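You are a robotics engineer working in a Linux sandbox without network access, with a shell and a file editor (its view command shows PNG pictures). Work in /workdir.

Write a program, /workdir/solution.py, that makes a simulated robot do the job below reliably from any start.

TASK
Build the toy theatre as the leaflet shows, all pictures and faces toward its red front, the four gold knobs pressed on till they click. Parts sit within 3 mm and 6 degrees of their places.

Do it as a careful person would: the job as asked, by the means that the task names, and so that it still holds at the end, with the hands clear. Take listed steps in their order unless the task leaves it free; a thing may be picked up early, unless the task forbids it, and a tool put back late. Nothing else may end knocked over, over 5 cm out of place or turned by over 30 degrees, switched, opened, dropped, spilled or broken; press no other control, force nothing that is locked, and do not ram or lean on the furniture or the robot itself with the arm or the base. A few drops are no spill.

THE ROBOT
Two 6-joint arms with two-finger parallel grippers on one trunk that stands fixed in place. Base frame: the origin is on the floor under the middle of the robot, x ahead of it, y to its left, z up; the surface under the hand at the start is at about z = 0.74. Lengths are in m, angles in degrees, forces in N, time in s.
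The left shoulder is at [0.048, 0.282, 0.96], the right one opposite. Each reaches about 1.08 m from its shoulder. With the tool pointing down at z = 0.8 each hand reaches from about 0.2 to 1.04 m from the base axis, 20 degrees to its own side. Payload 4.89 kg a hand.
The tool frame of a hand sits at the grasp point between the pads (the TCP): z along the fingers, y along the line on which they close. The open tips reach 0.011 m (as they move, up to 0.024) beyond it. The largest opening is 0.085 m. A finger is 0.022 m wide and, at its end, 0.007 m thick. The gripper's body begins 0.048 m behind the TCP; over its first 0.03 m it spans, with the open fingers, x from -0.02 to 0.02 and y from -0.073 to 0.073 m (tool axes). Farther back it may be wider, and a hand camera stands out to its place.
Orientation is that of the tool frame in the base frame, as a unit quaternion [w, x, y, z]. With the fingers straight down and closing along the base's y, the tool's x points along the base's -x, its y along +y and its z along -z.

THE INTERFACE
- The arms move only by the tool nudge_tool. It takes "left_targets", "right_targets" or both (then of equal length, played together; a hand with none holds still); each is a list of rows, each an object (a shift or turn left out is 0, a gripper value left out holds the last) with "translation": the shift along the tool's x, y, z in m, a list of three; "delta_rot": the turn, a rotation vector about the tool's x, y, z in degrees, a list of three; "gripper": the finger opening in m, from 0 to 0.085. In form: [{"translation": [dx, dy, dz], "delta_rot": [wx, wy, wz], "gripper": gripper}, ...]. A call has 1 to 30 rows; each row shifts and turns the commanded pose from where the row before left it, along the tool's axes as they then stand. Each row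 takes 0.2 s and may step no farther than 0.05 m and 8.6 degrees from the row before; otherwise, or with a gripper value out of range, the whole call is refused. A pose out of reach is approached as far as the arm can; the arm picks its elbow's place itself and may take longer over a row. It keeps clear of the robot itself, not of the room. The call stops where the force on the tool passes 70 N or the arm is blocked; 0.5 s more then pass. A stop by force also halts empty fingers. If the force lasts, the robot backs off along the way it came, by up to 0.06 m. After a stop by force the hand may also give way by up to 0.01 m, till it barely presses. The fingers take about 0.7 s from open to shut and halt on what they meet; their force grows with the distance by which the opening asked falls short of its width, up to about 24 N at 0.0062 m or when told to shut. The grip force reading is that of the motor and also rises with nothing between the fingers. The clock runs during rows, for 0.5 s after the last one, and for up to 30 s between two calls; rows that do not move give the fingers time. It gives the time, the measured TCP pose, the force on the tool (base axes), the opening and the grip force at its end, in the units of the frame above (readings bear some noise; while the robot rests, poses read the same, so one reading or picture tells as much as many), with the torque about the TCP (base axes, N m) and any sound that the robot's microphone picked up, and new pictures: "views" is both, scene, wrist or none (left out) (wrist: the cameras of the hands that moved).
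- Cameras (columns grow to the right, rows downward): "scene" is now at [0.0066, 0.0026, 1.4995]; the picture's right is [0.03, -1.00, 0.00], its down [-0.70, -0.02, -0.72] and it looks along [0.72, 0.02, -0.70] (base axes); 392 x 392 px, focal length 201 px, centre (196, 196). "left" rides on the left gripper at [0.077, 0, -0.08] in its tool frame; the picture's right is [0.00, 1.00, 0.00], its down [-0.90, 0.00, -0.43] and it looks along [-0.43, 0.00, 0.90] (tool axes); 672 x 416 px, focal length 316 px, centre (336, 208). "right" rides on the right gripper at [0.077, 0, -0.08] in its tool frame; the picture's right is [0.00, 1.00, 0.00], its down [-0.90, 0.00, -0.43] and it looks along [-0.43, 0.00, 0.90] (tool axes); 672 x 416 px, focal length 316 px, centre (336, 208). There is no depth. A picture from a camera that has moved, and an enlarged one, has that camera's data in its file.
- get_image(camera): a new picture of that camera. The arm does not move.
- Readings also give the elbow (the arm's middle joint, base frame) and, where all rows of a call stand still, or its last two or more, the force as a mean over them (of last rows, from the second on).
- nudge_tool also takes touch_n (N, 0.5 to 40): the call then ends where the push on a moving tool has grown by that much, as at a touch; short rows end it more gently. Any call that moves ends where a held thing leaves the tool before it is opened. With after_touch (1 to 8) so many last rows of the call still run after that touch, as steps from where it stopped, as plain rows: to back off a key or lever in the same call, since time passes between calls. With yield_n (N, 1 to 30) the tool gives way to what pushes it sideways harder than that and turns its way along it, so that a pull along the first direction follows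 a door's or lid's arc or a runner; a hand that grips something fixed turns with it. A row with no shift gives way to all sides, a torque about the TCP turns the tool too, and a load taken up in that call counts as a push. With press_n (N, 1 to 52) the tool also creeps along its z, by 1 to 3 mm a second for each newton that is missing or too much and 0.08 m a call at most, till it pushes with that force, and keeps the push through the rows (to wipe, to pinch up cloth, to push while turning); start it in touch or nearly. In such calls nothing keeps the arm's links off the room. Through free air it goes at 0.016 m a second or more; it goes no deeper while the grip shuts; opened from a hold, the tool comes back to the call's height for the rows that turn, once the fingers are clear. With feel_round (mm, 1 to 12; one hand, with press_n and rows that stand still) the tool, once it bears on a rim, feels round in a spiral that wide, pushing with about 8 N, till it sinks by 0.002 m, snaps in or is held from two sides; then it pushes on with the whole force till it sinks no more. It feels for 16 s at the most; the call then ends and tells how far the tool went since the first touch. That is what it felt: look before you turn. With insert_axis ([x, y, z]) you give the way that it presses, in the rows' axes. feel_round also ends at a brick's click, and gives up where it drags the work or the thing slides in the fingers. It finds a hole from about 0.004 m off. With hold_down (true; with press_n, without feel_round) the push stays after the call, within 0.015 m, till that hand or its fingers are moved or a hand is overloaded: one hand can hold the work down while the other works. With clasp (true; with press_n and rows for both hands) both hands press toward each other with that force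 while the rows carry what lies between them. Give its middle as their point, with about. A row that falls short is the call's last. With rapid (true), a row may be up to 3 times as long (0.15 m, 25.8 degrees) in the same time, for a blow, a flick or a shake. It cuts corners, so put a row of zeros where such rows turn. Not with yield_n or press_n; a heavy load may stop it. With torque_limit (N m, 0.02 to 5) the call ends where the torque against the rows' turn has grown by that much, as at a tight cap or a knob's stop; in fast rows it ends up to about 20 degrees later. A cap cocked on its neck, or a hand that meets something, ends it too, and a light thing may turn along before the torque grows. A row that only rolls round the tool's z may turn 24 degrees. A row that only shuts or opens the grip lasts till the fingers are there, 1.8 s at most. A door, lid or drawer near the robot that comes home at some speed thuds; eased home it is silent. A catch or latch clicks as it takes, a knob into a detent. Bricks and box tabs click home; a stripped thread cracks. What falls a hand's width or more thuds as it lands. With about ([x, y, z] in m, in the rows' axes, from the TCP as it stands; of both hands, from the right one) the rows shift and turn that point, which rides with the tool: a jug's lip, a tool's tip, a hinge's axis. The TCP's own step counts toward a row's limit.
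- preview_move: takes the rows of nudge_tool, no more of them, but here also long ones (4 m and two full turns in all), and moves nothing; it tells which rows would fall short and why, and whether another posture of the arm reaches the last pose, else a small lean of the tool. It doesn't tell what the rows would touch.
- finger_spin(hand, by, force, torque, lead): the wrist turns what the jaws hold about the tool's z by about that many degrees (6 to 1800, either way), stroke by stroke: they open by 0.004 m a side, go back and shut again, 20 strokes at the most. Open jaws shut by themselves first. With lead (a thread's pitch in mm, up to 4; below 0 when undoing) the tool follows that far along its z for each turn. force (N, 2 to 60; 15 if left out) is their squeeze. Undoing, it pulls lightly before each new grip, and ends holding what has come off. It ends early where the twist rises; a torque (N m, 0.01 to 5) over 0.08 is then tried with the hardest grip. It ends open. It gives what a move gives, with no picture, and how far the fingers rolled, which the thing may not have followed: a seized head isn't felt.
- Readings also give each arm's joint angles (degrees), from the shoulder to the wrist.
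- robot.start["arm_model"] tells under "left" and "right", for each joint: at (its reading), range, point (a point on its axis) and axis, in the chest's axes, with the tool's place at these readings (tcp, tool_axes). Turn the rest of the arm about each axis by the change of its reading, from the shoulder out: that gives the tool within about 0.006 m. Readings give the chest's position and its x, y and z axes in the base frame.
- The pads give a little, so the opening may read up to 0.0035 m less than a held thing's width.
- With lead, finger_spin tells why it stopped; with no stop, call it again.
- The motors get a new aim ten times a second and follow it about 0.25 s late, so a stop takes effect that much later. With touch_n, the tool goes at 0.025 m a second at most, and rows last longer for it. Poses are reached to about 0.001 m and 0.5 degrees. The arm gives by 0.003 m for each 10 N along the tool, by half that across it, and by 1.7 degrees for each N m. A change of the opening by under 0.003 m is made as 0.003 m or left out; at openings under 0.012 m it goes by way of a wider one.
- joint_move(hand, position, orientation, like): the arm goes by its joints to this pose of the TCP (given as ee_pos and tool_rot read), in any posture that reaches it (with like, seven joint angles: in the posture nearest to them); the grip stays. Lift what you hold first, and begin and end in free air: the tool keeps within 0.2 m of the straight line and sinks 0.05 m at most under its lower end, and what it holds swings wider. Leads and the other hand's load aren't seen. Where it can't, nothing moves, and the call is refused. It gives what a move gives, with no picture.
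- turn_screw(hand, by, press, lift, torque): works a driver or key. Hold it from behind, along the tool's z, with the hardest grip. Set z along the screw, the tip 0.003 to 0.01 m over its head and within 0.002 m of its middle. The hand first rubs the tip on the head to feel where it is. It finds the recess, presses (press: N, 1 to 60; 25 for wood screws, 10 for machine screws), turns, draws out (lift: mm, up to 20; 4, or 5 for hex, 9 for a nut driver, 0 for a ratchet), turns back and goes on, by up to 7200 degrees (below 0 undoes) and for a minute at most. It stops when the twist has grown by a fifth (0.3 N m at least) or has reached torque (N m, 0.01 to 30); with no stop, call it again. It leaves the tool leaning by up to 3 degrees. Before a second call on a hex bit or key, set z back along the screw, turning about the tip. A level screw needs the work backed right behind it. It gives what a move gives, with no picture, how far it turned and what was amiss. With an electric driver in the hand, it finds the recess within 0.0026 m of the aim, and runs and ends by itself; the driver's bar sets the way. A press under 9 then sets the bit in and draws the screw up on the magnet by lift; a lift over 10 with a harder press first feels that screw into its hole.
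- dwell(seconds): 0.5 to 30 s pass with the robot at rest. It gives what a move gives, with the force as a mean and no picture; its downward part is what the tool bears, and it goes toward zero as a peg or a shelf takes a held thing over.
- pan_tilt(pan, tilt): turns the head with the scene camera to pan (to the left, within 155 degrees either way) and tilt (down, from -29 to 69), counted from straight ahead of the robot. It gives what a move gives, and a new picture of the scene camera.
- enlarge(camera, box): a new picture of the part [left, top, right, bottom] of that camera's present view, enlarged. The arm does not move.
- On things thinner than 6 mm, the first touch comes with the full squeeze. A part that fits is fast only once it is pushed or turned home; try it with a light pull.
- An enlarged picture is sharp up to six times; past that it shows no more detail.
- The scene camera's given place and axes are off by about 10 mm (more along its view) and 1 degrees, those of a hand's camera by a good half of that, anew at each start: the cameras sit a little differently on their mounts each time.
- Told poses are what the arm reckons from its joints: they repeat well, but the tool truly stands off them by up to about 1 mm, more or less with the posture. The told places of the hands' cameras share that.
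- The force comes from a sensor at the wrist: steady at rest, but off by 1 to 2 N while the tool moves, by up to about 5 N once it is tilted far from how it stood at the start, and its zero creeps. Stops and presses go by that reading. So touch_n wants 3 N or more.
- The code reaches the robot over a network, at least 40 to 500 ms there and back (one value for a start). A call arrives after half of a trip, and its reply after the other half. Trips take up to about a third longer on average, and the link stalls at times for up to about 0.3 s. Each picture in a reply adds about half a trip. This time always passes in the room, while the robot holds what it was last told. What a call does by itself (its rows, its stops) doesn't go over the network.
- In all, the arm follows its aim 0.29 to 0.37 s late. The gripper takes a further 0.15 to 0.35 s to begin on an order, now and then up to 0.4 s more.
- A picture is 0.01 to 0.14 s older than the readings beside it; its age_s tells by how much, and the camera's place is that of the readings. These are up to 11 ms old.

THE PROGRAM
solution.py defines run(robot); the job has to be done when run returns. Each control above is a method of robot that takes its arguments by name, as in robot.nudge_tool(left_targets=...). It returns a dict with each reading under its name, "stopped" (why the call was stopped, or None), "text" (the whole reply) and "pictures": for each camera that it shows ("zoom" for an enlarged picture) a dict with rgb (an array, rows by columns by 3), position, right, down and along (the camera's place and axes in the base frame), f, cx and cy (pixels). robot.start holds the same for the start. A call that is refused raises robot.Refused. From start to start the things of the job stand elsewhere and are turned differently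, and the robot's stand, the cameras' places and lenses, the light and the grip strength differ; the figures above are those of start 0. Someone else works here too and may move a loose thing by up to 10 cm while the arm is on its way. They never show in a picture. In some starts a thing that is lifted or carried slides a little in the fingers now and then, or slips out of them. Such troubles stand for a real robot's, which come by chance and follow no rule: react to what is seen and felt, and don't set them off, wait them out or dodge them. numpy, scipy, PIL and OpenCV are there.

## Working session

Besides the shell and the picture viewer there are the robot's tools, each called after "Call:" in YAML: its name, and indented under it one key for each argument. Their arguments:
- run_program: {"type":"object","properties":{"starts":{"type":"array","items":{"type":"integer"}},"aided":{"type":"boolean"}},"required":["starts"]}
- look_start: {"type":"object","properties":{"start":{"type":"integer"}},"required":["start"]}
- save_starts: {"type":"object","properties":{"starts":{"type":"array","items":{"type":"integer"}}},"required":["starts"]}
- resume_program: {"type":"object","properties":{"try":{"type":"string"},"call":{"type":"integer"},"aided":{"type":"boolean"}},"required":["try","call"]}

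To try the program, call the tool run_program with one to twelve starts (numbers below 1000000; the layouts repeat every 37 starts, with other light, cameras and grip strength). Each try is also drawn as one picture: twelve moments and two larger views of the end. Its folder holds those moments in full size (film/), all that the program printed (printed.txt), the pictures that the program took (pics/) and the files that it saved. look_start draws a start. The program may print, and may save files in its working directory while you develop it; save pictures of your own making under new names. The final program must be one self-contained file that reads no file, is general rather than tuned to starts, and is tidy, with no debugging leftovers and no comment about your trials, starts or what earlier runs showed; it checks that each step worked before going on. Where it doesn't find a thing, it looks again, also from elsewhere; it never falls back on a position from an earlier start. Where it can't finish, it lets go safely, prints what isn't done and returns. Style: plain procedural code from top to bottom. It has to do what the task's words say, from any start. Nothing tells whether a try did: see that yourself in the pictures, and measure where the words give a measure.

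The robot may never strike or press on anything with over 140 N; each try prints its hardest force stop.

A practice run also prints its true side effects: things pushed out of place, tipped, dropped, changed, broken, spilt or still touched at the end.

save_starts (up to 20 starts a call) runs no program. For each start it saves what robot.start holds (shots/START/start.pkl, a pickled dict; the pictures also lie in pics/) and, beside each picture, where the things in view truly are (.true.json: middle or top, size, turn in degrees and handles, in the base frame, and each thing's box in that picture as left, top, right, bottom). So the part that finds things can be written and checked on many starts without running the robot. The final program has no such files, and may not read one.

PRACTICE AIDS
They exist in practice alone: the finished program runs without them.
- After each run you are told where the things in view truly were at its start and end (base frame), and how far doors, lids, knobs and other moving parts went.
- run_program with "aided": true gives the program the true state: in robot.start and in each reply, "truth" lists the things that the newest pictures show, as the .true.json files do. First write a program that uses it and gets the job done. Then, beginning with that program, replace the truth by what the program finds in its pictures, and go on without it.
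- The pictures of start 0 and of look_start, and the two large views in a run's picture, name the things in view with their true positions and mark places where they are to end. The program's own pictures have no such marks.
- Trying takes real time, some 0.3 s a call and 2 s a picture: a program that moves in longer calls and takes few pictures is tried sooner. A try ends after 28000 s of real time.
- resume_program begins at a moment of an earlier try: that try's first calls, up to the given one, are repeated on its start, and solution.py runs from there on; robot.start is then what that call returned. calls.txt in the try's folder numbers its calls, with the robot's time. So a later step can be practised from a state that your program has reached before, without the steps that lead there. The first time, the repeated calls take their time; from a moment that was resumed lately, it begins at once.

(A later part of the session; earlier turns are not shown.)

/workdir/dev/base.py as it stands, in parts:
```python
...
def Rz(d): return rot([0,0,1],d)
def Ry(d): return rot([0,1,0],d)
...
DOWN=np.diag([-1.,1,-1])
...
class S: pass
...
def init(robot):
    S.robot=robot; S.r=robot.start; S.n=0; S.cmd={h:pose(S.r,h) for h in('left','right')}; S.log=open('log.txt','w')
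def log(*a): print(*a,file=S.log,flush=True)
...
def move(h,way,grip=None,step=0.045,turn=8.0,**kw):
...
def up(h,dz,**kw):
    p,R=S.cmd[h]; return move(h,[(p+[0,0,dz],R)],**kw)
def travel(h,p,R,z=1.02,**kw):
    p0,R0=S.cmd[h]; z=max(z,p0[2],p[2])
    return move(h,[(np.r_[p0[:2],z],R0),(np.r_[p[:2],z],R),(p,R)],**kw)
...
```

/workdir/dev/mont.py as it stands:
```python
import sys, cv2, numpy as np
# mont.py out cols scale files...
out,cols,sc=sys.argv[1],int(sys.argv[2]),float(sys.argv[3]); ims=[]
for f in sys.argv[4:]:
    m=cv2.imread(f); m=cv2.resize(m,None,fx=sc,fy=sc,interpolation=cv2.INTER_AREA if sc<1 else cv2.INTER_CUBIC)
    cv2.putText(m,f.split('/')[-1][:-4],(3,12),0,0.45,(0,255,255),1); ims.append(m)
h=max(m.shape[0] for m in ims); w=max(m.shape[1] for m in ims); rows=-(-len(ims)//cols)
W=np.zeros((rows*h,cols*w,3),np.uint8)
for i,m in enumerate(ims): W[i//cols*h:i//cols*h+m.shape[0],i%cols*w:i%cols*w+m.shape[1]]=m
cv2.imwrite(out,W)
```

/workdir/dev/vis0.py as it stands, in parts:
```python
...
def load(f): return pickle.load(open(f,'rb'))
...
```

```bash
cd /workdir; cd $(ls -d runs/* | tail -1); pwd; head -70 log.txt | sed -e 's/ F .*//' -e 's/t=[0-9.]* left at //' | cut -c1-130 | awk 'NR<=31 || NR>46'; tail -24 log.txt | cut -c1-150 | sed -e 's/err.* F/F/'; python3 ../../dev/mont.py ../../pics/m.png 3 0.8 hand_side.png hand_front85.png hand_front30.png doll0_z0.png doll0_z1.png doll1_z0.png doll1_z2.png doll2_z0.png post_z1.png pegs_z0.png knobs_z0.png knobs_z1.png
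```

```text
/workdir/runs/006_start0
[0.6205 0.12   1.0499] err [ 0.5  0.  -0.1] [0. 0. 0.]
[0.6204 0.12   1.0501] err [0.2 0.  0.1] [0. 0. 0.]
[0.6204 0.12   1.0501] err [0.  0.  0.1] [0. 0. 0.]
[0.6203 0.12   1.0501] err [-0.3  0.   0.1] [0. 0. 0.]
[0.6212 0.1201 1.0499] err [ 0.4  0.1 -0.1] [0. 0. 0.]
[0.6212 0.12   1.0498] err [ 0.2  0.  -0.2] [0. 0. 0.]
[0.6212 0.1201 1.0498] err [ 0.   0.1 -0.2] [0. 0. 0.]
[0.6212 0.12   1.0498] err [ 0.2  0.  -0.2] [0. 0. 0.]
[0.6212 0.12   1.0498] err [ 0.4  0.  -0.2] [0. 0. 0.]
[0.6212 0.1201 1.0498] err [ 0.6  0.1 -0.2] [0. 0. 0.]
[0.6203 0.1199 1.05  ] err [-0.1 -0.1  0. ] [0. 0. 0.]
[0.6204 0.1199 1.05  ] err [ 0.2 -0.1  0. ] [0. 0. 0.]
[0.6204 0.1199 1.05  ] err [ 0.4 -0.1  0. ] [0. 0. 0.]
[0.6204 0.1199 1.05  ] err [ 0.6 -0.1  0. ] [0. 0. 0.]
[0.6204 0.1199 1.05  ] err [ 0.8 -0.1  0. ] [0. 0. 0.]
dwell [0.6204, 0.1199, 1.05]
[0.6204 0.1199 1.05  ] err [ 0.8 -0.3  0. ] [0. 0. 0.]
[0.6204 0.1199 1.05  ] err [ 0.8 -0.5  0. ] [0. 0. 0.]
[0.6192 0.1209 1.0498] err [-0.4  0.3 -0.2] [0. 0. 0.]
[0.6193 0.1209 1.0499] err [-0.3  0.1 -0.1] [0. 0. 0.]
[0.6192 0.1209 1.0499] err [-0.4 -0.1 -0.1] [0. 0. 0.]
[0.6192 0.1209 1.0499] err [-0.4 -0.3 -0.1] [0. 0. 0.]
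[0.6193 0.1209 1.0499] err [-0.3 -0.1 -0.1] [0. 0. 0.]
[0.6192 0.1209 1.0499] err [-0.4  0.1 -0.1] [0. 0. 0.]
[0.6192 0.1209 1.0499] err [-0.4  0.3 -0.1] [0. 0. 0.]
[0.6193 0.1209 1.0499] err [-0.3  0.5 -0.1] [0. 0. 0.]
[0.6195 0.1199 1.0501] err [-0.1 -0.3  0.1] [0. 0. 0.]
[0.6195 0.12   1.05  ] err [-0.1  0.   0. ] [0. 0. 0.]
[0.6195 0.12   1.05  ] err [-0.1  0.2  0. ] [0. 0. 0.]
[0.6195 0.12   1.05  ] err [-0.1  0.4  0. ] [0. 0. 0.]
dwell [0.6195, 0.12, 1.05]
[0.6192 0.12   1.05  ] err [-0.4  0.4  0.4] [-0.1  0.   0. ]
[0.6192 0.12   1.05  ] err [-0.4  0.4  0.4] [-0.2  0.   0. ]
[0.6192 0.12   1.05  ] err [-0.4  0.4  0.4] [-0.3  0.   0. ]
[0.6192 0.12   1.05  ] err [-0.4  0.4  0.4] [-0.2  0.   0. ]
[0.6192 0.12   1.05  ] err [-0.4  0.4  0.4] [-0.1  0.   0. ]
[0.6192 0.12   1.05  ] err [-0.4  0.4  0.4] [0. 0. 0.]
[0.6192 0.12   1.05  ] err [-0.4  0.4  0.4] [0.1 0.  0. ]
[0.6192 0.12   1.05  ] err [-0.4  0.4  0.4] [0.2 0.  0. ]
[0.6192 0.12   1.05  ] err [-0.4  0.4  0.4] [ 0.2    -0.1    -0.0002]
[0.6192 0.12   1.05  ] err [-0.4  0.4  0.4] [ 0.2    -0.2    -0.0003]
[0.6192 0.12   1.05  ] err [-0.4  0.4  0.4] [ 0.2    -0.3    -0.0005]
[0.6192 0.12   1.05  ] err [-0.4  0.4  0.4] [ 0.2    -0.2    -0.0003]
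[0.6192 0.12   1.05  ] err [-0.4  0.4  0.4] [ 0.2    -0.1    -0.0002]
[0.6192 0.12   1.05  ] err [-0.4  0.4  0.4] [0.2 0.  0. ]
[0.6192 0.12   1.05  ] err [-0.4  0.4  0.4] [0.2    0.1    0.0002]
[0.6192 0.12   1.05  ] err [-0.4  0.4  0.4] [0.2    0.2    0.0003]
[0.6192 0.12   1.05  ] err [-0.4  0.4  0.4] [ 0.1998  0.2002 -0.0997]
[0.6192 0.12   1.05  ] err [-0.4  0.4  0.4] [ 0.1997  0.2003 -0.1997]
[0.6192 0.12   1.05  ] err [-0.4  0.4  0.4] [ 0.1995  0.2005 -0.2997]
[0.6192 0.12   1.05  ] err [-0.4  0.4  0.4] [ 0.1997  0.2003 -0.1997]
[0.6192 0.12   1.05  ] err [-0.4  0.4  0.4] [ 0.1998  0.2002 -0.0997]
[0.6192 0.12   1.05  ] err [-0.4  0.4  0.4] [0.2    0.2    0.0003]
[0.6192 0.12   1.05  ] err [-0.4  0.4  0.4] [0.2002 0.1998 0.1003]
[0.6192 0.12   1.05  ] err [-0.4  0.4  0.4] [0.2003 0.1997 0.2003]
STOP stopped in row 6 (left hand): the force on the tool changed by as much as was asked; the commanded pose now lies on the row's line, as far along 
t=150.1 left at [0.7525 0.1074 0.7901] F [0.2, -0.2, 0.6] M [0.04, 0.01, 0.02] w 0.0 14.4 ["stopped in 
t=150.9 left at [0.7523 0.1075 0.8204] F [-0.1, -0.1, -0.2] M [0.0, -0.04, 0.0] w 0.0 19.5 []
t=153.4 left at [0.6875 0.1827 0.8061] F [0.4, 0.2, 0.1] M [-0.03, 0.05, -0.02] w 0.0 19.2 []
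t=156.3 left at [0.6878 0.1837 0.7704] F [0.6, -0.5, -0.2] M [0.07, 0.08, -0.01] w 0.0 19.5 []
t=158.0 left at [0.6879 0.1754 0.7706] F [0.1, -0.4, -0.6] M [0.05, 0.02, -0.01] w 0.0 19.5 []
t=159.7 left at [0.6871 0.1672 0.7708] F [0.0, 0.1, -0.4] M [-0.03, -0.01, -0.01] w 0.0 19.6 []
t=161.3 left at [0.6876 0.1598 0.7708] F [-0.7, 2.3, 1.1] M [-0.03, 0.01, -0.01] w 0.0 19.5 []
t=163.0 left at [0.6874 0.1524 0.7711] F [-0.1, 3.4, 0.1] M [-0.09, 0.01, -0.02] w 0.0 19.4 []
t=164.6 left at [0.6884 0.1439 0.7707] F [0.3, 3.8, 0.7] M [-0.09, 0.07, -0.03] w 0.0 19.6 []
t=166.3 left at [0.6876 0.136  0.7713] F [0.1, 3.7, 0.2] M [-0.11, 0.04, -0.03] w 0.0 19.6 []
t=167.4 left at [0.6874 0.1351 0.8207] F [0.6, -0.1, -0.4] M [0.03, 0.07, -0.02] w 0.0 19.5 []
t=169.2 left at [ 0.5976 -0.0012  0.8061] F [0.5, 0.1, -0.2] M [-0.02, 0.07, 0.02] w 0.0 19.5 []
t=171.3 left at [ 0.5973 -0.001   0.7701] F [1.0, 0.1, 0.3] M [0.0, 0.12, 0.02] w 0.0 19.0 []
t=173.1 left at [ 0.6077 -0.001   0.7708] F [0.2, 0.6, -0.4] M [-0.11, 0.01, 0.01] w 0.0 19.6 []
t=175.0 left at [ 0.6177 -0.0011  0.7706] F [0.1, 0.3, -0.5] M [-0.05, -0.01, -0.01] w 0.0 19.2 []
t=176.9 left at [ 0.6274 -0.0012  0.7708] F [-2.4, 0.5, 0.6] M [-0.02, 0.16, -0.01] w 0.0 19.4 []
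t=178.7 left at [ 0.6377 -0.0011  0.7704] F [-2.6, -0.4, 0.3] M [-0.02, 0.0, -0.01] w 0.0 19.4 []
t=180.6 left at [ 0.6483 -0.001   0.7709] F [-2.3, -0.1, 0.6] M [-0.02, 0.06, -0.03] w 0.0 19.2 []
t=182.4 left at [ 0.6577 -0.001   0.771 ] F [-2.1, -0.4, 0.9] M [0.0, 0.1, -0.02] w 0.0 19.6 []
t=184.3 left at [ 0.6679 -0.0016  0.7705] F [-2.9, 0.0, 0.5] M [-0.03, 0.03, 0.01] w 0.0 19.5 []
t=186.1 left at [ 0.6781 -0.0017  0.7708] F [-3.0, 0.7, 1.5] M [-0.14, 0.07, 0.0] w 0.0 19.4 []
t=188.0 left at [ 0.6886 -0.0016  0.771 ] F [-3.2, 0.1, 1.9] M [-0.08, 0.05, 0.0] w 0.0 19.7 []
t=189.7 left at [ 0.689  -0.0013  0.9705] F [0.7, -0.2, 0.2] M [0.01, 0.07, 0.0] w 0.0 18.6 []
```

View /workdir/pics/m.png

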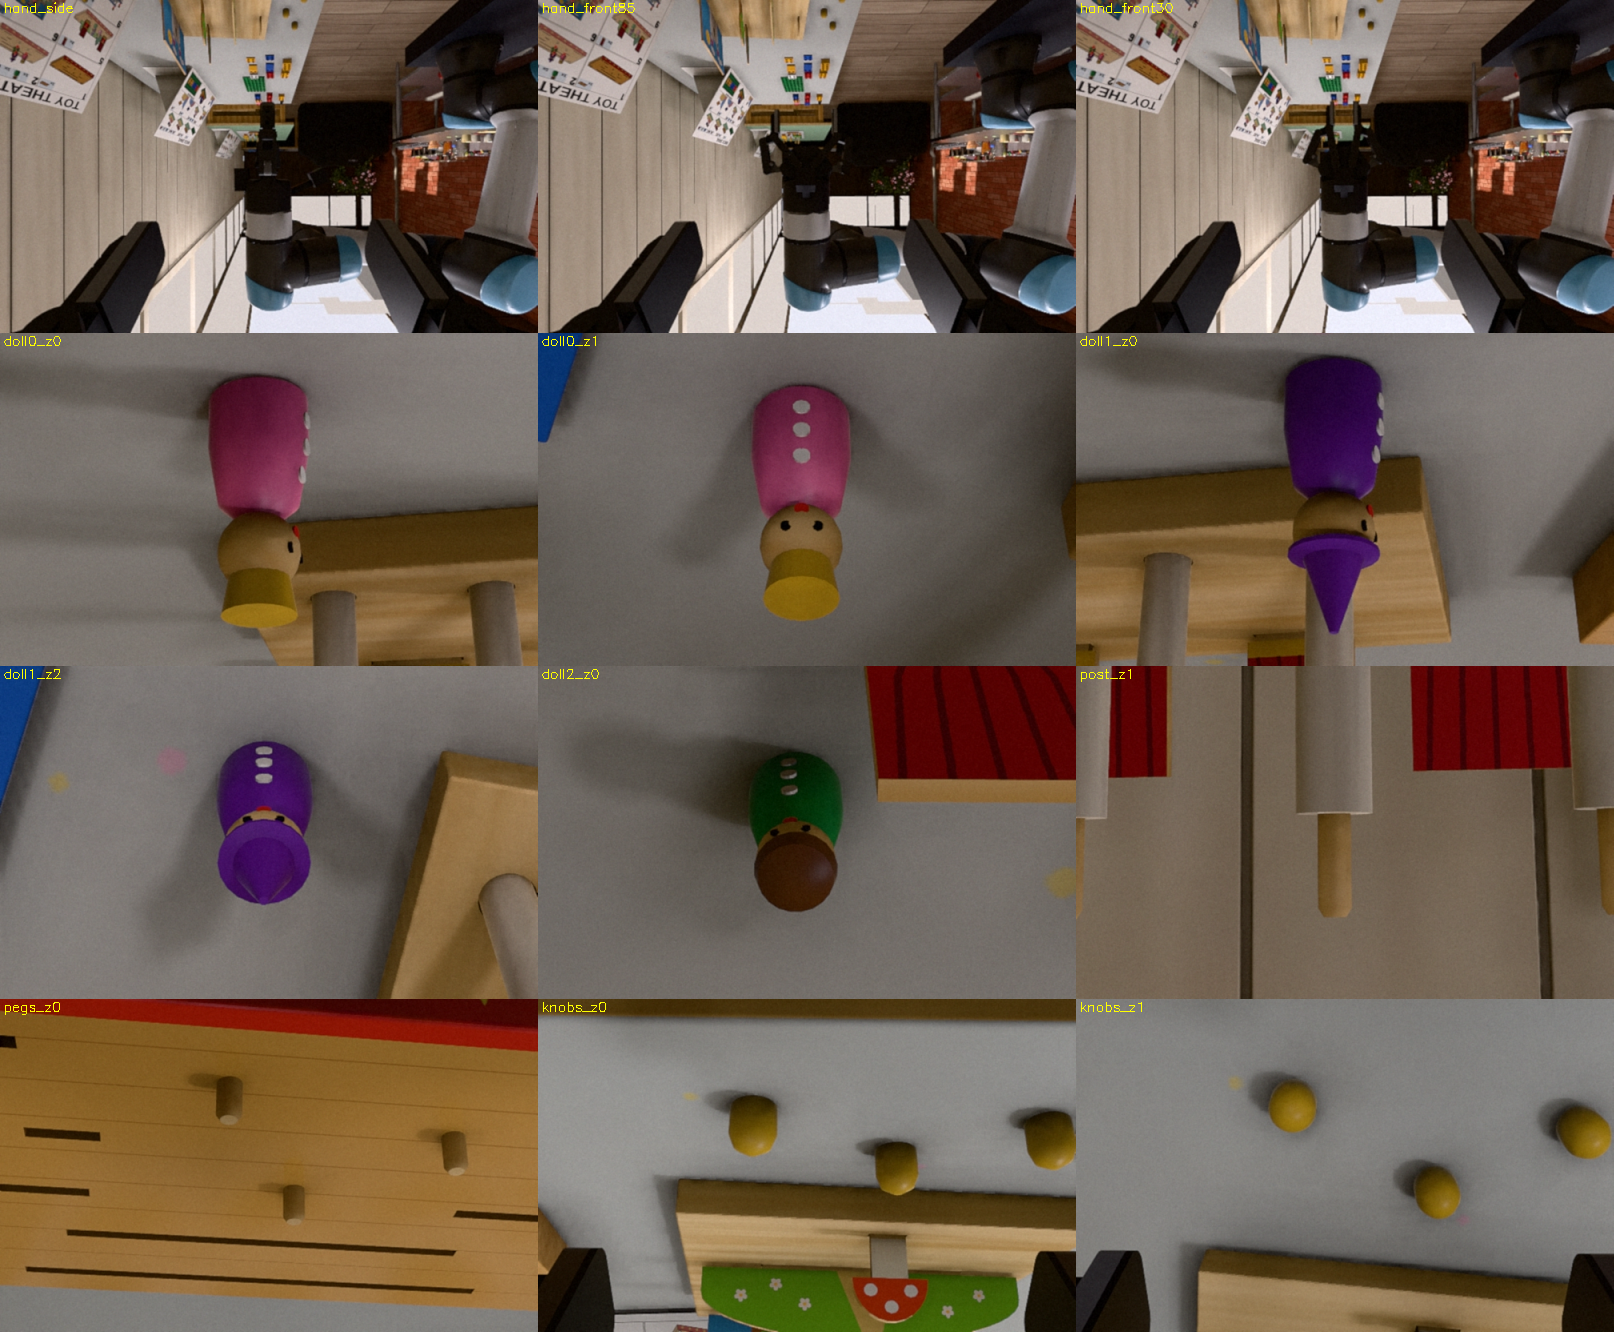

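```bash
cd /workdir/dev; cat > e4.py <<'EOF'
def run(robot):
    init(robot); h='left'; rng=np.random.default_rng(0)
    P=np.array([0.7,0.12,1.0]); R0=Rz(20)@DOWN
    travel(h,P,R0); ref=None
    for mode in ('big','slow','two','touch','small'):
        log(mode)
        for k in range(9):
            p=P+rng.uniform(-1,1,3)*1e-3; R=Rot.from_rotvec(np.radians(rng.uniform(-.6,.6,3))).as_matrix()@R0
            if mode=='big': move(h,[(p+[0,0,0.01],R),(p,R)])
            if mode=='slow': move(h,[(p+[0,0,0.01],R),(p,R)],step=0.0026)
            if mode=='two': move(h,[(p+[0,0,0.003],R),(p,R)])
            if mode=='touch': move(h,[(p+[0,0,0.01],R),(p,R)],step=0.005,touch_n=5)
            if mode=='small': move(h,[(p+[0,0,0.005],R),(p,R)],step=0.001)
            pic=robot.get_image(camera=h)['pictures'][h]; C=np.c_[pic['right'],pic['down'],pic['along']]
            if ref is None: ref=R.T@C
            pm=np.array(S.r[h+'_ee_pos'])
            log('##',mode,(p*1000).round(2),((pm-p)*1000).round(2),np.degrees(Rot.from_matrix(R.T@R0@np.eye(3)).as_rotvec()).round(2),np.degrees(Rot.from_matrix(C@ref.T@R.T).as_rotvec()).round(3))
EOF
cat base.py e4.py > ../solution.py; grep -n "" ../runs/006_start0/log.txt | sed -n '31,46p' | cut -c1-90
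```

```text
31:dwell [0.6195, 0.12, 1.05]
32:t=32.0 left at [0.6195 0.12   1.05  ] err [-0.1  0.4 -0.2] [0. 0. 0.] F [0.0, -0.3, -0.
33:t=32.8 left at [0.6195 0.12   1.05  ] err [-0.1  0.4 -0.4] [0. 0. 0.] F [0.0, -0.1, -0.
34:t=33.7 left at [0.6195 0.12   1.05  ] err [-0.1  0.4 -0.6] [0. 0. 0.] F [-0.2, -0.1, -0
35:t=34.5 left at [0.6195 0.1202 1.0511] err [-0.1  0.6  0.3] [0. 0. 0.] F [-0.4, 0.0, -0.
36:t=35.4 left at [0.6195 0.1202 1.051 ] err [-0.1  0.6  0. ] [0. 0. 0.] F [-0.4, 0.1, -0.
37:t=36.2 left at [0.6195 0.1202 1.051 ] err [-0.1  0.6 -0.2] [0. 0. 0.] F [-0.2, 0.1, -0.
38:t=37.1 left at [0.6195 0.1202 1.051 ] err [-0.1  0.6  0. ] [0. 0. 0.] F [0.0, 0.0, -0.4
39:t=38.0 left at [0.6195 0.1202 1.051 ] err [-0.1  0.6  0.2] [0. 0. 0.] F [-0.3, 0.1, -0.
40:t=38.8 left at [0.6195 0.1202 1.051 ] err [-0.1  0.6  0.4] [0. 0. 0.] F [-0.2, 0.0, -0.
41:t=39.7 left at [0.6195 0.1202 1.051 ] err [-0.1  0.6  0.6] [0. 0. 0.] F [-0.2, 0.0, -0.
42:t=40.5 left at [0.6192 0.12   1.0499] err [-0.4  0.4 -0.3] [0. 0. 0.] F [0.1, -0.4, -0.
43:t=41.4 left at [0.6192 0.12   1.05  ] err [-0.4  0.4  0. ] [0. 0. 0.] F [0.0, -0.5, -0.
44:t=42.2 left at [0.6192 0.12   1.05  ] err [-0.4  0.4  0.2] [0. 0. 0.] F [0.0, -0.5, 0.0
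45:t=43.1 left at [0.6192 0.12   1.05  ] err [-0.4  0.4  0.4] [0. 0. 0.] F [0.0, -0.3, -0.
46:dwell [0.6192, 0.12, 1.05]
```

Call:
run_program:
  starts: [1]

```text
start 1: the program ran to its end; ended at 103 s after 91 calls; force stops 0; side effects: none; picture: runs/007_start1/film.png
truly, at the start (base frame, m): theatre stage middle [0.799, 0.01, 0.758], turned 0.0 degrees; toadstool flat middle [0.7, 0.307, 0.774], turned -96.0 degrees; hill flat middle [0.765, 0.3, 0.773], turned -96.0 degrees; fir tree flat middle [0.837, 0.342, 0.801], turned -96.0 degrees; apple tree flat middle [0.826, 0.243, 0.8], turned -96.0 degrees; castle backdrop middle [0.906, 0.284, 0.808], turned -96.0 degrees; curtain flat middle [0.845, -0.276, 0.812], turned -94.0 degrees; curtain flat middle [0.837, -0.375, 0.812], turned -94.0 degrees; peg doll middle [0.827, -0.15, 0.767], turned -96.0 degrees; peg doll middle [0.679, -0.246, 0.772], turned -67.0 degrees; peg doll middle [0.728, -0.107, 0.766], turned 38.0 degrees; theatre post middle [0.763, -0.245, 0.827], turned -94.0 degrees; theatre post middle [0.76, -0.295, 0.827], turned -94.0 degrees; theatre post middle [0.756, -0.344, 0.827], turned -94.0 degrees; theatre post middle [0.752, -0.394, 0.827], turned -94.0 degrees; star gable middle [0.585, -0.017, 0.766], turned -94.0 degrees
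truly, at the end (base frame, m): theatre stage middle [0.799, 0.01, 0.758], turned 0.0 degrees; toadstool flat middle [0.7, 0.307, 0.774], turned -96.0 degrees; hill flat middle [0.765, 0.3, 0.773], turned -96.0 degrees; fir tree flat middle [0.837, 0.342, 0.801], turned -96.0 degrees; apple tree flat middle [0.826, 0.243, 0.8], turned -96.0 degrees; castle backdrop middle [0.906, 0.284, 0.808], turned -96.0 degrees; curtain flat middle [0.845, -0.276, 0.812], turned -94.0 degrees; curtain flat middle [0.837, -0.375, 0.812], turned -94.0 degrees; peg doll middle [0.827, -0.15, 0.767], turned -96.0 degrees; peg doll middle [0.679, -0.246, 0.772], turned -67.0 degrees; peg doll middle [0.728, -0.107, 0.766], turned 38.0 degrees; theatre post middle [0.763, -0.245, 0.827], turned -94.0 degrees; theatre post middle [0.76, -0.295, 0.827], turned -94.0 degrees; theatre post middle [0.756, -0.344, 0.827], turned -94.0 degrees; theatre post middle [0.752, -0.394, 0.827], turned -94.0 degrees; star gable middle [0.585, -0.017, 0.766], turned -94.0 degrees
```

```bash
cd /workdir; cd $(ls -d runs/* | tail -1); grep "##" log.txt
```

```text
## big [700.27 119.54 999.08] [-0.27 -0.04 -0.38] [-0.42 -0.55  0.5 ] [-0.  0. -0.]
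## big [ 700.21  120.46 1000.09] [ 0.09  0.54 -0.09] [ 0.62 -0.18 -0.6 ] [-0.078 -0.055  0.096]
## big [ 700.71  119.07 1000.46] [-0.21 -0.07 -0.06] [-0.22 -0.54  0.05] [-0.145 -0.015 -0.049]
## big [699.6  119.85 999.06] [-0.1   0.15  0.04] [-0.35 -0.35  0.18] [-0.093  0.202 -0.17 ]
## big [ 700.23  119.77 1000.99] [-0.13  0.43  0.31] [ 0.62 -0.01  0.18] [-0.123  0.116  0.334]
## big [700.38 119.78 999.27] [-0.38 -0.08 -0.57] [ 0.26  0.06 -0.23] [0.179 0.331 0.237]
## big [ 699.97  120.78 1000.87] [-0.07 -0.18 -0.07] [-0.13 -0.14 -0.21] [0.111 0.292 0.214]
## big [700.19 119.68 999.78] [-0.39  0.12 -0.28] [0.33 0.47 0.15] [-0.06   0.152 -0.142]
## big [ 699.17  120.67 1000.57] [0.23 0.03 0.23] [-0.14 -0.53 -0.53] [ 0.24  -0.075  0.047]
## slow [699.67 119.3  999.9 ] [ 0.33 -0.1  -0.4 ] [ 0.22  0.43 -0.54] [0.045 0.125 0.046]
## slow [699.81 119.4  999.18] [ 0.19  0.   -0.38] [0.01 0.26 0.21] [-0.073  0.014  0.185]
## slow [699.4  120.88 999.73] [ 0.2  -0.38 -0.73] [-0.39 -0.31  0.51] [ 0.058  0.16  -0.127]
## slow [ 699.88  120.91 1000.  ] [-0.18 -0.41 -0.2 ] [-0.03 -0.17  0.59] [0.153 0.093 0.276]
## slow [ 700.9   119.92 1000.52] [-0.1  -0.42 -0.52] [ 0.01 -0.03  0.34] [0.02  0.161 0.02 ]
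## slow [ 699.83  120.47 1000.42] [ 0.07 -0.47 -0.02] [0.33 0.61 0.27] [-0.033  0.071  0.11 ]
## slow [700.85 120.94 999.03] [-0.05 -0.64 -0.23] [ 0.61 -0.39  0.55] [ 0.106 -0.063 -0.151]
## slow [ 699.3   120.95 1000.78] [ 0.3  -0.65 -0.48] [ 0.36  0.15 -0.32] [0.14  0.076 0.203]
## slow [700.6  120.85 999.53] [-0.   -0.25 -0.13] [0.02 0.08 0.52] [-0.021  0.146 -0.129]
## two [ 699.08  120.46 1000.23] [ 0.02 -0.86 -0.33] [-0.44 -0.44 -0.58] [ 0.121 -0.149 -0.005]
## two [ 700.52  120.03 1000.86] [ 0.58 -0.13  0.04] [-0.35 -0.56 -0.52] [ 0.082  0.201 -0.085]
## two [ 699.69  119.86 1000.93] [-0.49 -0.76 -0.23] [-0.03  0.3  -0.31] [0.    0.077 0.025]
## two [700.78 119.45 999.25] [ 0.52 -0.45 -0.35] [-0.2  -0.18  0.06] [-0.139  0.211  0.185]
## two [700.62 120.12 999.58] [-0.22 -0.72 -0.08] [ 0.03 -0.39  0.15] [ 0.22  -0.101  0.068]
## two [ 700.92  119.74 1000.11] [ 0.18 -0.44 -0.71] [ 0.25 -0.35 -0.43] [-0.024 -0.145  0.148]
## two [699.81 120.82 999.09] [ 0.19 -0.52 -0.19] [0.33 0.23 0.4 ] [0.046 0.322 0.231]
## two [699.02 119.73 999.16] [ 0.18 -0.43 -0.66] [0.08 0.32 0.24] [ 0.203 -0.033  0.385]
## two [ 700.89  119.25 1000.73] [ 0.11 -0.15 -0.63] [-0.55 -0.05 -0.08] [-0.145 -0.074  0.105]
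## touch [ 699.98  120.95 1000.55] [ 0.12 -0.85 -0.55] [-0.31  0.18  0.44] [0.056 0.046 0.088]
## touch [700.76 120.02 999.69] [ 0.04 -0.72  0.11] [ 0.48  0.41 -0.38] [ 0.096 -0.085  0.062]
## touch [ 700.76  120.62 1000.34] [ 0.54 -0.22  0.16] [ 0.69 -0.29  0.3 ] [ 0.163  0.1   -0.143]
## touch [700.72 119.49 999.28] [ 0.08 -0.59  0.22] [ 0.28 -0.17 -0.4 ] [-0.014 -0.095  0.037]
## touch [ 699.79  120.82 1000.12] [-0.19 -0.62  0.48] [-0.04  0.38  0.03] [ 0.069 -0.01   0.118]
## touch [ 700.05  119.18 1000.96] [ 0.65 -0.28  0.14] [-0.12  0.59  0.33] [ 0.072  0.203 -0.195]
## touch [700.96 120.18 999.64] [-0.16 -0.48  0.16] [-0.28 -0.32 -0.37] [ 0.067 -0.035  0.023]
## touch [ 700.16  120.2  1000.92] [-0.16 -0.3   0.48] [-0.48 -0.18  0.29] [ 0.19   0.154 -0.158]
## touch [699.35 119.78 999.13] [ 0.45 -0.58  0.57] [ 0.09  0.56 -0.13] [-0.121  0.132  0.272]
## small [ 700.75  119.94 1000.83] [-0.05 -0.24  0.57] [ 0.47 -0.36 -0.45] [-0.114  0.129  0.099]
## small [ 699.15  119.14 1000.74] [-0.05 -0.14  0.36] [ 0.15  0.06 -0.4 ] [0.029 0.143 0.05 ]
## small [ 700.35  119.64 1000.42] [-0.05  0.26  0.78] [-0.04 -0.02  0.35] [ 0.222  0.104 -0.206]
## small [699.19 120.16 999.39] [-0.09 -0.36  0.71] [0.34 0.14 0.59] [-0.186  0.162  0.061]
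## small [ 699.37  120.93 1000.6 ] [ 0.43 -0.03  1.  ] [ 0.11 -0.36  0.12] [0.204 0.202 0.016]
## small [700.31 120.83 999.13] [0.29 0.17 0.87] [ 0.33  0.27 -0.21] [ 0.095  0.205 -0.011]
## small [700.99 120.56 999.97] [0.61 0.24 1.33] [ 0.07 -0.46 -0.5 ] [0.113 0.113 0.28 ]
## small [ 700.42  120.58 1000.6 ] [ 0.68 -0.68  1.1 ] [-0.08 -0.41 -0.33] [0.229 0.202 0.093]
## small [ 699.72  119.83 1000.08] [ 0.18 -0.13  1.12] [-0.48 -0.05 -0.6 ] [0.149 0.187 0.031]
```

```bash
cd /workdir/dev; cat > e5.py <<'EOF'
def run(robot):
    init(robot); h='left'; rng=np.random.default_rng(0); D=[]
    P=np.array([0.7,0.12,1.0]); R0=Rz(20)@DOWN
    travel(h,P,R0)
    def rec(mode,pic=True):
        C=None
        if pic: q=robot.get_image(camera=h)['pictures'][h]; C=np.c_[q['right'],q['down'],q['along'],q['position']]
        D.append((mode,S.cmd[h],np.array(S.r[h+'_ee_pos']),C,S.r[h+'_tool_rot'],S.r[h+'_joint angles'],S.r[h+'_elbow']))
    rec('start')
    for k in range(24):
        p=P+[0.00013*k,0,0]; move(h,[(p+[0,0,0.01],R0),(p,R0)]); rec('x',k%4==0)
    for k in range(20):
        move(h,[(p-[0,0,0.001*(k+1)],R0)]); rec('z',k%4==0)
    for k in range(20):
        R=Ry(0.07*k)@R0; move(h,[(P+[0,0,0.01],R),(P,R)]); rec('ry')
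    for k in range(14):
        R=Rz(0.07*k)@R0; move(h,[(P+[0,0,0.01],R),(P,R)]); rec('rz')
    for k in range(8):
        move(h,[(P+rng.uniform(-.02,.02,3),R0),(P,R0)]); rec('rep',k%2==0)
    pickle.dump(D,open('D.pkl','wb'))
EOF
cat base.py e5.py > ../solution.py
cat > t6.py <<'EOF'
from vis0 import *
import glob
D=load(sorted(glob.glob('../runs/*/D.pkl'))[-1]); ref=D[0][1][1].T@D[0][3][:,:3]; R0=D[0][1][1]
for m,(p,R),pm,C,q,j,el in D:
    print(m,((p-[.7,.12,1])*1e3).round(2),((pm-[.7,.12,1])*1e3).round(1),np.degrees(Rot.from_matrix(R@R0.T).as_rotvec()).round(2) if m[0]=='r' else '',None if C is None else np.degrees(Rot.from_matrix(C[:,:3]@ref.T@R0.T).as_rotvec()).round(2),q if m[0]=='r' else '')
EOF
```

```text
(no output)
```

Call:
run_program:
  starts: [1]
  aided: true

```text
start 1: the program ran to its end; ended at 117 s after 137 calls; force stops 0; side effects: none; picture: runs/008_start1/film.png
truly, at the start (base frame, m): theatre stage middle [0.799, 0.01, 0.758], turned 0.0 degrees; toadstool flat middle [0.7, 0.307, 0.774], turned -96.0 degrees; hill flat middle [0.765, 0.3, 0.773], turned -96.0 degrees; fir tree flat middle [0.837, 0.342, 0.801], turned -96.0 degrees; apple tree flat middle [0.826, 0.243, 0.8], turned -96.0 degrees; castle backdrop middle [0.906, 0.284, 0.808], turned -96.0 degrees; curtain flat middle [0.845, -0.276, 0.812], turned -94.0 degrees; curtain flat middle [0.837, -0.375, 0.812], turned -94.0 degrees; peg doll middle [0.827, -0.15, 0.767], turned -96.0 degrees; peg doll middle [0.679, -0.246, 0.772], turned -67.0 degrees; peg doll middle [0.728, -0.107, 0.766], turned 38.0 degrees; theatre post middle [0.763, -0.245, 0.827], turned -94.0 degrees; theatre post middle [0.76, -0.295, 0.827], turned -94.0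 degrees; theatre post middle [0.756, -0.344, 0.827], turned -94.0 degrees; theatre post middle [0.752, -0.394, 0.827], turned -94.0 degrees; star gable middle [0.585, -0.017, 0.766], turned -94.0 degrees
truly, at the end (base frame, m): theatre stage middle [0.799, 0.01, 0.758], turned 0.0 degrees; toadstool flat middle [0.7, 0.307, 0.774], turned -96.0 degrees; hill flat middle [0.765, 0.3, 0.773], turned -96.0 degrees; fir tree flat middle [0.837, 0.342, 0.801], turned -96.0 degrees; apple tree flat middle [0.826, 0.243, 0.8], turned -96.0 degrees; castle backdrop middle [0.906, 0.284, 0.808], turned -96.0 degrees; curtain flat middle [0.845, -0.276, 0.812], turned -94.0 degrees; curtain flat middle [0.837, -0.375, 0.812], turned -94.0 degrees; peg doll middle [0.827, -0.15, 0.767], turned -96.0 degrees; peg doll middle [0.679, -0.246, 0.772], turned -67.0 degrees; peg doll middle [0.728, -0.107, 0.766], turned 38.0 degrees; theatre post middle [0.763, -0.245, 0.827], turned -94.0 degrees; theatre post middle [0.76, -0.295, 0.827], turned -94.0 degrees; theatre post middle [0.756, -0.344, 0.827], turned -94.0 degrees; theatre post middle [0.752, -0.394, 0.827], turned -94.0 degrees; star gable middle [0.585, -0.017, 0.766], turned -94.0 degrees
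```

```bash
cd /workdir/dev; python3 t6.py | sed -e 's/  */ /g' -e 's/None//'
```

```text
start [0. 0. 0.] [ 0.5 0.1 -0.3] [-0. 0. -0.] 
x [0. 0. 0.] [ 0.5 -0.1 -0.3] [-0. 0. -0.01] 
x [0.13 0. 0. ] [ 0.4 -0.1 -0.3]  
x [0.26 0. 0. ] [ 0.5 -0.2 -0.3]  
x [0.39 0. 0. ] [ 0.5 -0.2 -0.5]  
x [0.52 0. 0. ] [ 0.7 -0.2 0.1] [-0.01 -0. -0.01] 
x [0.65 0. 0. ] [ 0.7 -0.3 -0.3]  
x [0.78 0. 0. ] [ 0.8 -0.3 -0.2]  
x [0.91 0. 0. ] [ 0.7 -0.3 0.2]  
x [1.04 0. 0. ] [ 0.9 -0.3 0. ] [-0.01 -0. -0.01] 
x [1.17 0. 0. ] [ 0.9 0.1 -0.1]  
x [1.3 0. 0. ] [ 0.8 0. -0.2]  
x [1.43 0. 0. ] [ 0.8 1. -0.5]  
x [1.56 0. 0. ] [1.2 0.9 0.3] [-0. -0. -0.] 
x [1.69 0. 0. ] [ 1.2 1. -0.7]  
x [1.82 0. 0. ] [1.2 0.8 0.2]  
x [1.95 0. 0. ] [1.3 0.8 0.2]  
x [2.08 0. 0. ] [ 1.3 0.8 -0.2] [ 0. -0. -0.] 
x [2.21 0. 0. ] [ 1.3 0.8 -0.2]  
x [2.34 0. 0. ] [1.4 0.8 0.2]  
x [2.47 0. 0. ] [ 1.4 0.9 -0.2]  
x [2.6 0. 0. ] [1.5 0.8 0.3] [-0. -0. -0.] 
x [2.73 0. 0. ] [1.6 0.8 0. ]  
x [2.86 0. 0. ] [ 2. 0.9 -0.2]  
x [2.99 0. 0. ] [ 2.1 1. -0.4]  
z [ 2.99 0. -1. ] [ 2.1 0.8 -1.4] [ 0.02 -0.01 -0. ] 
z [ 2.99 0. -2. ] [ 2.1 0.7 -2.5]  
z [ 2.99 0. -3. ] [ 2.1 0.8 -3.5]  
z [ 2.99 0. -4. ] [ 2.1 0.9 -4.4]  
z [ 2.99 0. -5. ] [ 2. 0.9 -5.2] [-0. 0.01 0. ] 
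z [ 2.99 0. -6. ] [ 2. 0.8 -6.2]  
z [ 2.99 0. -7. ] [ 2. 0.9 -7. ]  
z [ 2.99 0. -8. ] [ 2.4 0.8 -8.3]  
z [ 2.99 0. -9. ] [ 2.2 1. -9.3] [-0. -0.01 -0.01] 
z [ 2.99 0. -10. ] [ 2.2 0.9 -10.4]  
z [ 2.99 0. -11. ] [ 2. 1. -11.4]  
z [ 2.99 0. -12. ] [ 2.2 1. -12.5]  
z [ 2.99 0. -13. ] [ 2.1 0.9 -13.4] [-0. -0. -0.02] 
z [ 2.99 0. -14. ] [ 2.1 1. -14.2]  
z [ 2.99 0. -15. ] [ 2.1 1.2 -15.6]  
z [ 2.99 0. -16. ] [ 2.1 1. -16.6]  
z [ 2.99 0. -17. ] [ 2.2 1. -17.6] [-0.02 -0.03 -0.01] 
z [ 2.99 0. -18. ] [ 2.1 1.1 -18. ]  
z [ 2.99 0. -19. ] [ 2.3 0.8 -19.3]  
z [ 2.99 0. -20. ] [ 2. 1. -20.2]  
ry [0. 0. 0.] [-1.3 1. 0.1] [0. 0. 0.] [ 0. 0. -0.01] [-0.002, -0.173, 0.985, 0.0]
ry [0. 0. 0.] [-1.1 0.9 0.1] [0. 0.07 0. ] [ 0.01 0.01 -0.02] [-0.002, -0.172, 0.985, 0.0]
ry [0. 0. 0.] [-1. 0.9 -0.4] [ 0. 0.14 -0. ] [ 0.01 0.01 -0.02] [-0.002, -0.173, 0.985, 0.0]
ry [0. 0. 0.] [-0.6 0.9 -0.3] [-0. 0.21 0. ] [ 0.01 -0.01 -0.01] [-0.002, -0.173, 0.985, 0.0]
ry [0. 0. 0.] [-1.1 0.9 0. ] [-0. 0.28 -0. ] [ 0.01 -0.01 -0.01] [-0.002, -0.172, 0.985, 0.0]
ry [0. 0. 0.] [-0.9 0.9 0.2] [0. 0.35 0. ] [ 0.01 -0.01 -0.01] [-0.002, -0.173, 0.985, 0.0]
ry [0. 0. 0.] [-0.8 0.9 0.2] [-0. 0.42 -0. ] [ 0.01 -0.01 -0.02] [-0.002, -0.173, 0.985, 0.0]
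ry [0. 0. 0.] [-0.6 0.8 0.2] [-0. 0.49 0. ] [ 0.01 0.41 -0. ] [-0.005, -0.173, 0.985, 0.001]
ry [0. 0. 0.] [-0.8 0.8 0.3] [0. 0.56 0. ] [ 0.02 0.4 -0. ] [-0.005, -0.173, 0.985, 0.0]
ry [0. 0. 0.] [-0.9 0.8 0.1] [ 0. 0.63 -0. ] [ 0.02 0.41 -0. ] [-0.005, -0.173, 0.985, 0.001]
ry [0. 0. 0.] [-1.3 0.8 -0.3] [0. 0.7 0. ] [-0.01 0.42 0.01] [-0.005, -0.173, 0.985, 0.001]
ry [0. 0. 0.] [-1.1 0.8 -0.1] [-0. 0.77 -0. ] [-0.01 0.42 0.01] [-0.005, -0.173, 0.985, 0.0]
ry [0. 0. 0.] [-1.2 0.8 0.1] [-0. 0.84 -0. ] [-0.01 0.42 0.01] [-0.005, -0.173, 0.985, 0.0]
ry [0. 0. 0.] [-1.2 0.9 0.2] [-0. 0.91 -0. ] [ 0.04 0.91 -0.01] [-0.01, -0.173, 0.985, 0.001]
ry [0. 0. 0.] [-1.1 0.8 0. ] [-0. 0.98 0. ] [ 0.04 0.89 -0.01] [-0.01, -0.173, 0.985, 0.001]
ry [0. 0. 0.] [-1.1 0.8 0. ] [-0. 1.05 -0. ] [ 0.04 0.89 -0.01] [-0.01, -0.173, 0.985, 0.001]
ry [0. 0. 0.] [-1.3 0.7 0.3] [-0. 1.12 0. ] [ 0.04 0.89 -0.01] [-0.01, -0.173, 0.985, 0.001]
ry [0. 0. 0.] [-1.3 0.7 0.3] [ 0. 1.19 -0. ] [ 0.04 0.89 -0.01] [-0.01, -0.173, 0.985, 0.001]
ry [0. 0. 0.] [-1.3 0.7 0.1] [-0. 1.26 -0. ] [ 0.04 0.89 -0.01] [-0.01, -0.173, 0.985, 0.001]
ry [0. 0. 0.] [-1.2 0.7 -0.2] [-0. 1.33 0. ] [ 0.04 0.89 -0.01] [-0.01, -0.173, 0.985, 0.001]
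rz [0. 0. 0.] [-1.2 1.1 -0.3] [0. 0. 0.] [-0.01 -0.09 -0.01] [-0.001, -0.172, 0.985, 0.0]
rz [0. 0. 0.] [-0.9 1. -0.2] [0. 0. 0.07] [-0.01 -0.08 -0. ] [-0.001, -0.173, 0.985, 0.0]
rz [0. 0. 0.] [-0.5 0.7 -0.3] [0. 0. 0.14] [-0.02 -0.09 -0.01] [-0.001, -0.173, 0.985, 0.0]
rz [0. 0. 0.] [-1.3 0.7 -0.4] [0. 0. 0.21] [-0.03 -0.1 0.5 ] [-0.002, -0.177, 0.984, 0.0]
rz [0. 0. 0.] [-0.9 0.6 -0.1] [0. 0. 0.28] [-0.03 -0.1 0.5 ] [-0.001, -0.177, 0.984, 0.0]
rz [0. 0. 0.] [-0.7 0.6 0.2] [0. 0. 0.35] [-0.01 -0.09 0.5 ] [-0.002, -0.177, 0.984, 0.0]
rz [0. 0. 0.] [-0.8 0.6 0.1] [0. 0. 0.42] [-0.01 -0.1 0.49] [-0.001, -0.177, 0.984, 0.0]
rz [0. 0. 0.] [-1.4 0.5 -0.3] [0. 0. 0.49] [-0.02 -0.08 0.51] [-0.002, -0.177, 0.984, 0.0]
rz [0. 0. 0.] [-1.1 0.4 0.1] [0. 0. 0.56] [-0.02 -0.08 0.51] [-0.001, -0.177, 0.984, 0.0]
rz [0. 0. 0.] [-0.8 0.4 -0.1] [0. 0. 0.63] [-0.03 -0.09 0.49] [-0.002, -0.177, 0.984, 0.0]
rz [0. 0. 0.] [-1. 0.5 -0.2] [0. 0. 0.7] [-0.03 -0.1 0.99] [-0.002, -0.181, 0.983, 0.0]
rz [0. 0. 0.] [-0.8 0.5 0.1] [0. 0. 0.77] [-0.03 -0.09 0.99] [-0.002, -0.181, 0.983, 0.0]
rz [0. 0. 0.] [-0.5 0.4 0.2] [0. 0. 0.84] [-0.03 -0.08 0.99] [-0.002, -0.181, 0.983, 0.0]
rz [0. 0. 0.] [-1.3 0.4 -0.2] [0. 0. 0.91] [-0.02 -0.07 1. ] [-0.002, -0.181, 0.983, 0.0]
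rep [0. 0. 0.] [-1. 0.7 -0.1] [0. 0. 0.] [-0.06 -0.14 -0.01] [-0.001, -0.172, 0.985, -0.001]
rep [0. 0. 0.] [-1.2 0.5 0.2] [0. 0. 0.]  [-0.001, -0.173, 0.985, 0.0]
rep [0. 0. 0.] [-0.6 0.4 0.4] [0. 0. 0.] [-0.03 -0.11 -0. ] [-0.001, -0.173, 0.985, -0.001]
rep [0. 0. 0.] [-1. 0.9 -0.1] [0. 0. 0.]  [-0.001, -0.173, 0.985, -0.001]
rep [0. 0. 0.] [-0.9 0.7 0. ] [0. 0. 0.] [-0.07 -0.14 -0.01] [-0.001, -0.172, 0.985, -0.001]
rep [0. 0. 0.] [-1.1 0.5 0. ] [0. 0. 0.]  [-0.001, -0.173, 0.985, 0.0]
rep [0. 0. 0.] [-1.3 0.8 -0.3] [0. 0. 0.] [-0.05 -0.13 -0. ] [-0.001, -0.173, 0.985, -0.001]
rep [0. 0. 0.] [-1.1 0.2 -0.4] [0. 0. 0.]  [-0.001, -0.173, 0.985, 0.0]
```

```bash
cd /workdir/dev; cat > e6.py <<'EOF'
def jm(h,p,R):
    q=Rot.from_matrix(R).as_quat(); t=S.r['time_s']
    S.r=S.robot.joint_move(hand=h,position=[float(x) for x in p],orientation=[float(x) for x in q[[3,0,1,2]]]); S.cmd[h]=(np.array(p),R)
    log('jm',round(S.r['time_s']-t,2),S.r['stopped'],[l for l in S.r['text'].split('\n') if not l.startswith(('left_','right_','chest','head','time','left joints','right joints','truth'))])
def run(robot):
    init(robot); h='left'; rng=np.random.default_rng(0); D=[]
    P=np.array([0.7,0.12,1.0]); R0=Rz(20)@DOWN
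    jm(h,P,R0)
    def rec(mode,pic=True):
        C=None
        if pic: q=robot.get_image(camera=h)['pictures'][h]; C=np.c_[q['right'],q['down'],q['along'],q['position']]
        D.append((mode,S.cmd[h],np.array(S.r[h+'_ee_pos']),C,S.r[h+'_tool_rot'],S.r[h+'_joint angles'],S.r[h+'_elbow']))
    rec('start')
    for k in range(10):
        jm(h,P+[0.00013*k,-0.0002*k,0],R0); rec('x',k%4==0)
    for k in range(8):
        jm(h,P,Rz(0.1*k)@Ry(0.07*k)@R0); rec('r')
    for k in range(6):
        p=P+rng.uniform(-1,1,3)*1e-3; R=Rot.from_rotvec(np.radians(rng.uniform(-.6,.6,3))).as_matrix()@R0
        jm(h,p+[0,0,0.01],R); jm(h,p,R); rec('rand')
        up(h,-0.015,step=0.002,touch_n=5); rec('rdown')
        up(h,-0.015,step=0.005,touch_n=5); rec('rdown')
    pickle.dump(D,open('D.pkl','wb'))
EOF
cat base.py e6.py > ../solution.py; sed -i "s/,q if m\[0\]=='r' else '')/)/" t6.py
```

```text
(no output)
```

Call:
run_program:
  starts: [1]
  aided: true

```text
start 1: the program ran to its end; ended at 66 s after 73 calls; force stops 0; side effects: none; picture: runs/009_start1/film.png
truly, at the start (base frame, m): theatre stage middle [0.799, 0.01, 0.758], turned 0.0 degrees; toadstool flat middle [0.7, 0.307, 0.774], turned -96.0 degrees; hill flat middle [0.765, 0.3, 0.773], turned -96.0 degrees; fir tree flat middle [0.837, 0.342, 0.801], turned -96.0 degrees; apple tree flat middle [0.826, 0.243, 0.8], turned -96.0 degrees; castle backdrop middle [0.906, 0.284, 0.808], turned -96.0 degrees; curtain flat middle [0.845, -0.276, 0.812], turned -94.0 degrees; curtain flat middle [0.837, -0.375, 0.812], turned -94.0 degrees; peg doll middle [0.827, -0.15, 0.767], turned -96.0 degrees; peg doll middle [0.679, -0.246, 0.772], turned -67.0 degrees; peg doll middle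 [0.728, -0.107, 0.766], turned 38.0 degrees; theatre post middle [0.763, -0.245, 0.827], turned -94.0 degrees; theatre post middle [0.76, -0.295, 0.827], turned -94.0 degrees; theatre post middle [0.756, -0.344, 0.827], turned -94.0 degrees; theatre post middle [0.752, -0.394, 0.827], turned -94.0 degrees; star gable middle [0.585, -0.017, 0.766], turned -94.0 degrees
truly, at the end (base frame, m): theatre stage middle [0.799, 0.01, 0.758], turned 0.0 degrees; toadstool flat middle [0.7, 0.307, 0.774], turned -96.0 degrees; hill flat middle [0.765, 0.3, 0.773], turned -96.0 degrees; fir tree flat middle [0.837, 0.342, 0.801], turned -96.0 degrees; apple tree flat middle [0.826, 0.243, 0.8], turned -96.0 degrees; castle backdrop middle [0.906, 0.284, 0.808], turned -96.0 degrees; curtain flat middle [0.845, -0.276, 0.812], turned -94.0 degrees; curtain flat middle [0.837, -0.375, 0.812], turned -94.0 degrees; peg doll middle [0.827, -0.15, 0.767], turned -96.0 degrees; peg doll middle [0.679, -0.246, 0.772], turned -67.0 degrees; peg doll middle [0.728, -0.107, 0.766], turned 38.0 degrees; theatre post middle [0.763, -0.245, 0.827], turned -94.0 degrees; theatre post middle [0.76, -0.295, 0.827], turned -94.0 degrees; theatre post middle [0.756, -0.344, 0.827], turned -94.0 degrees; theatre post middle [0.752, -0.394, 0.827], turned -94.0 degrees; star gable middle [0.585, -0.017, 0.766], turned -94.0 degrees
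```

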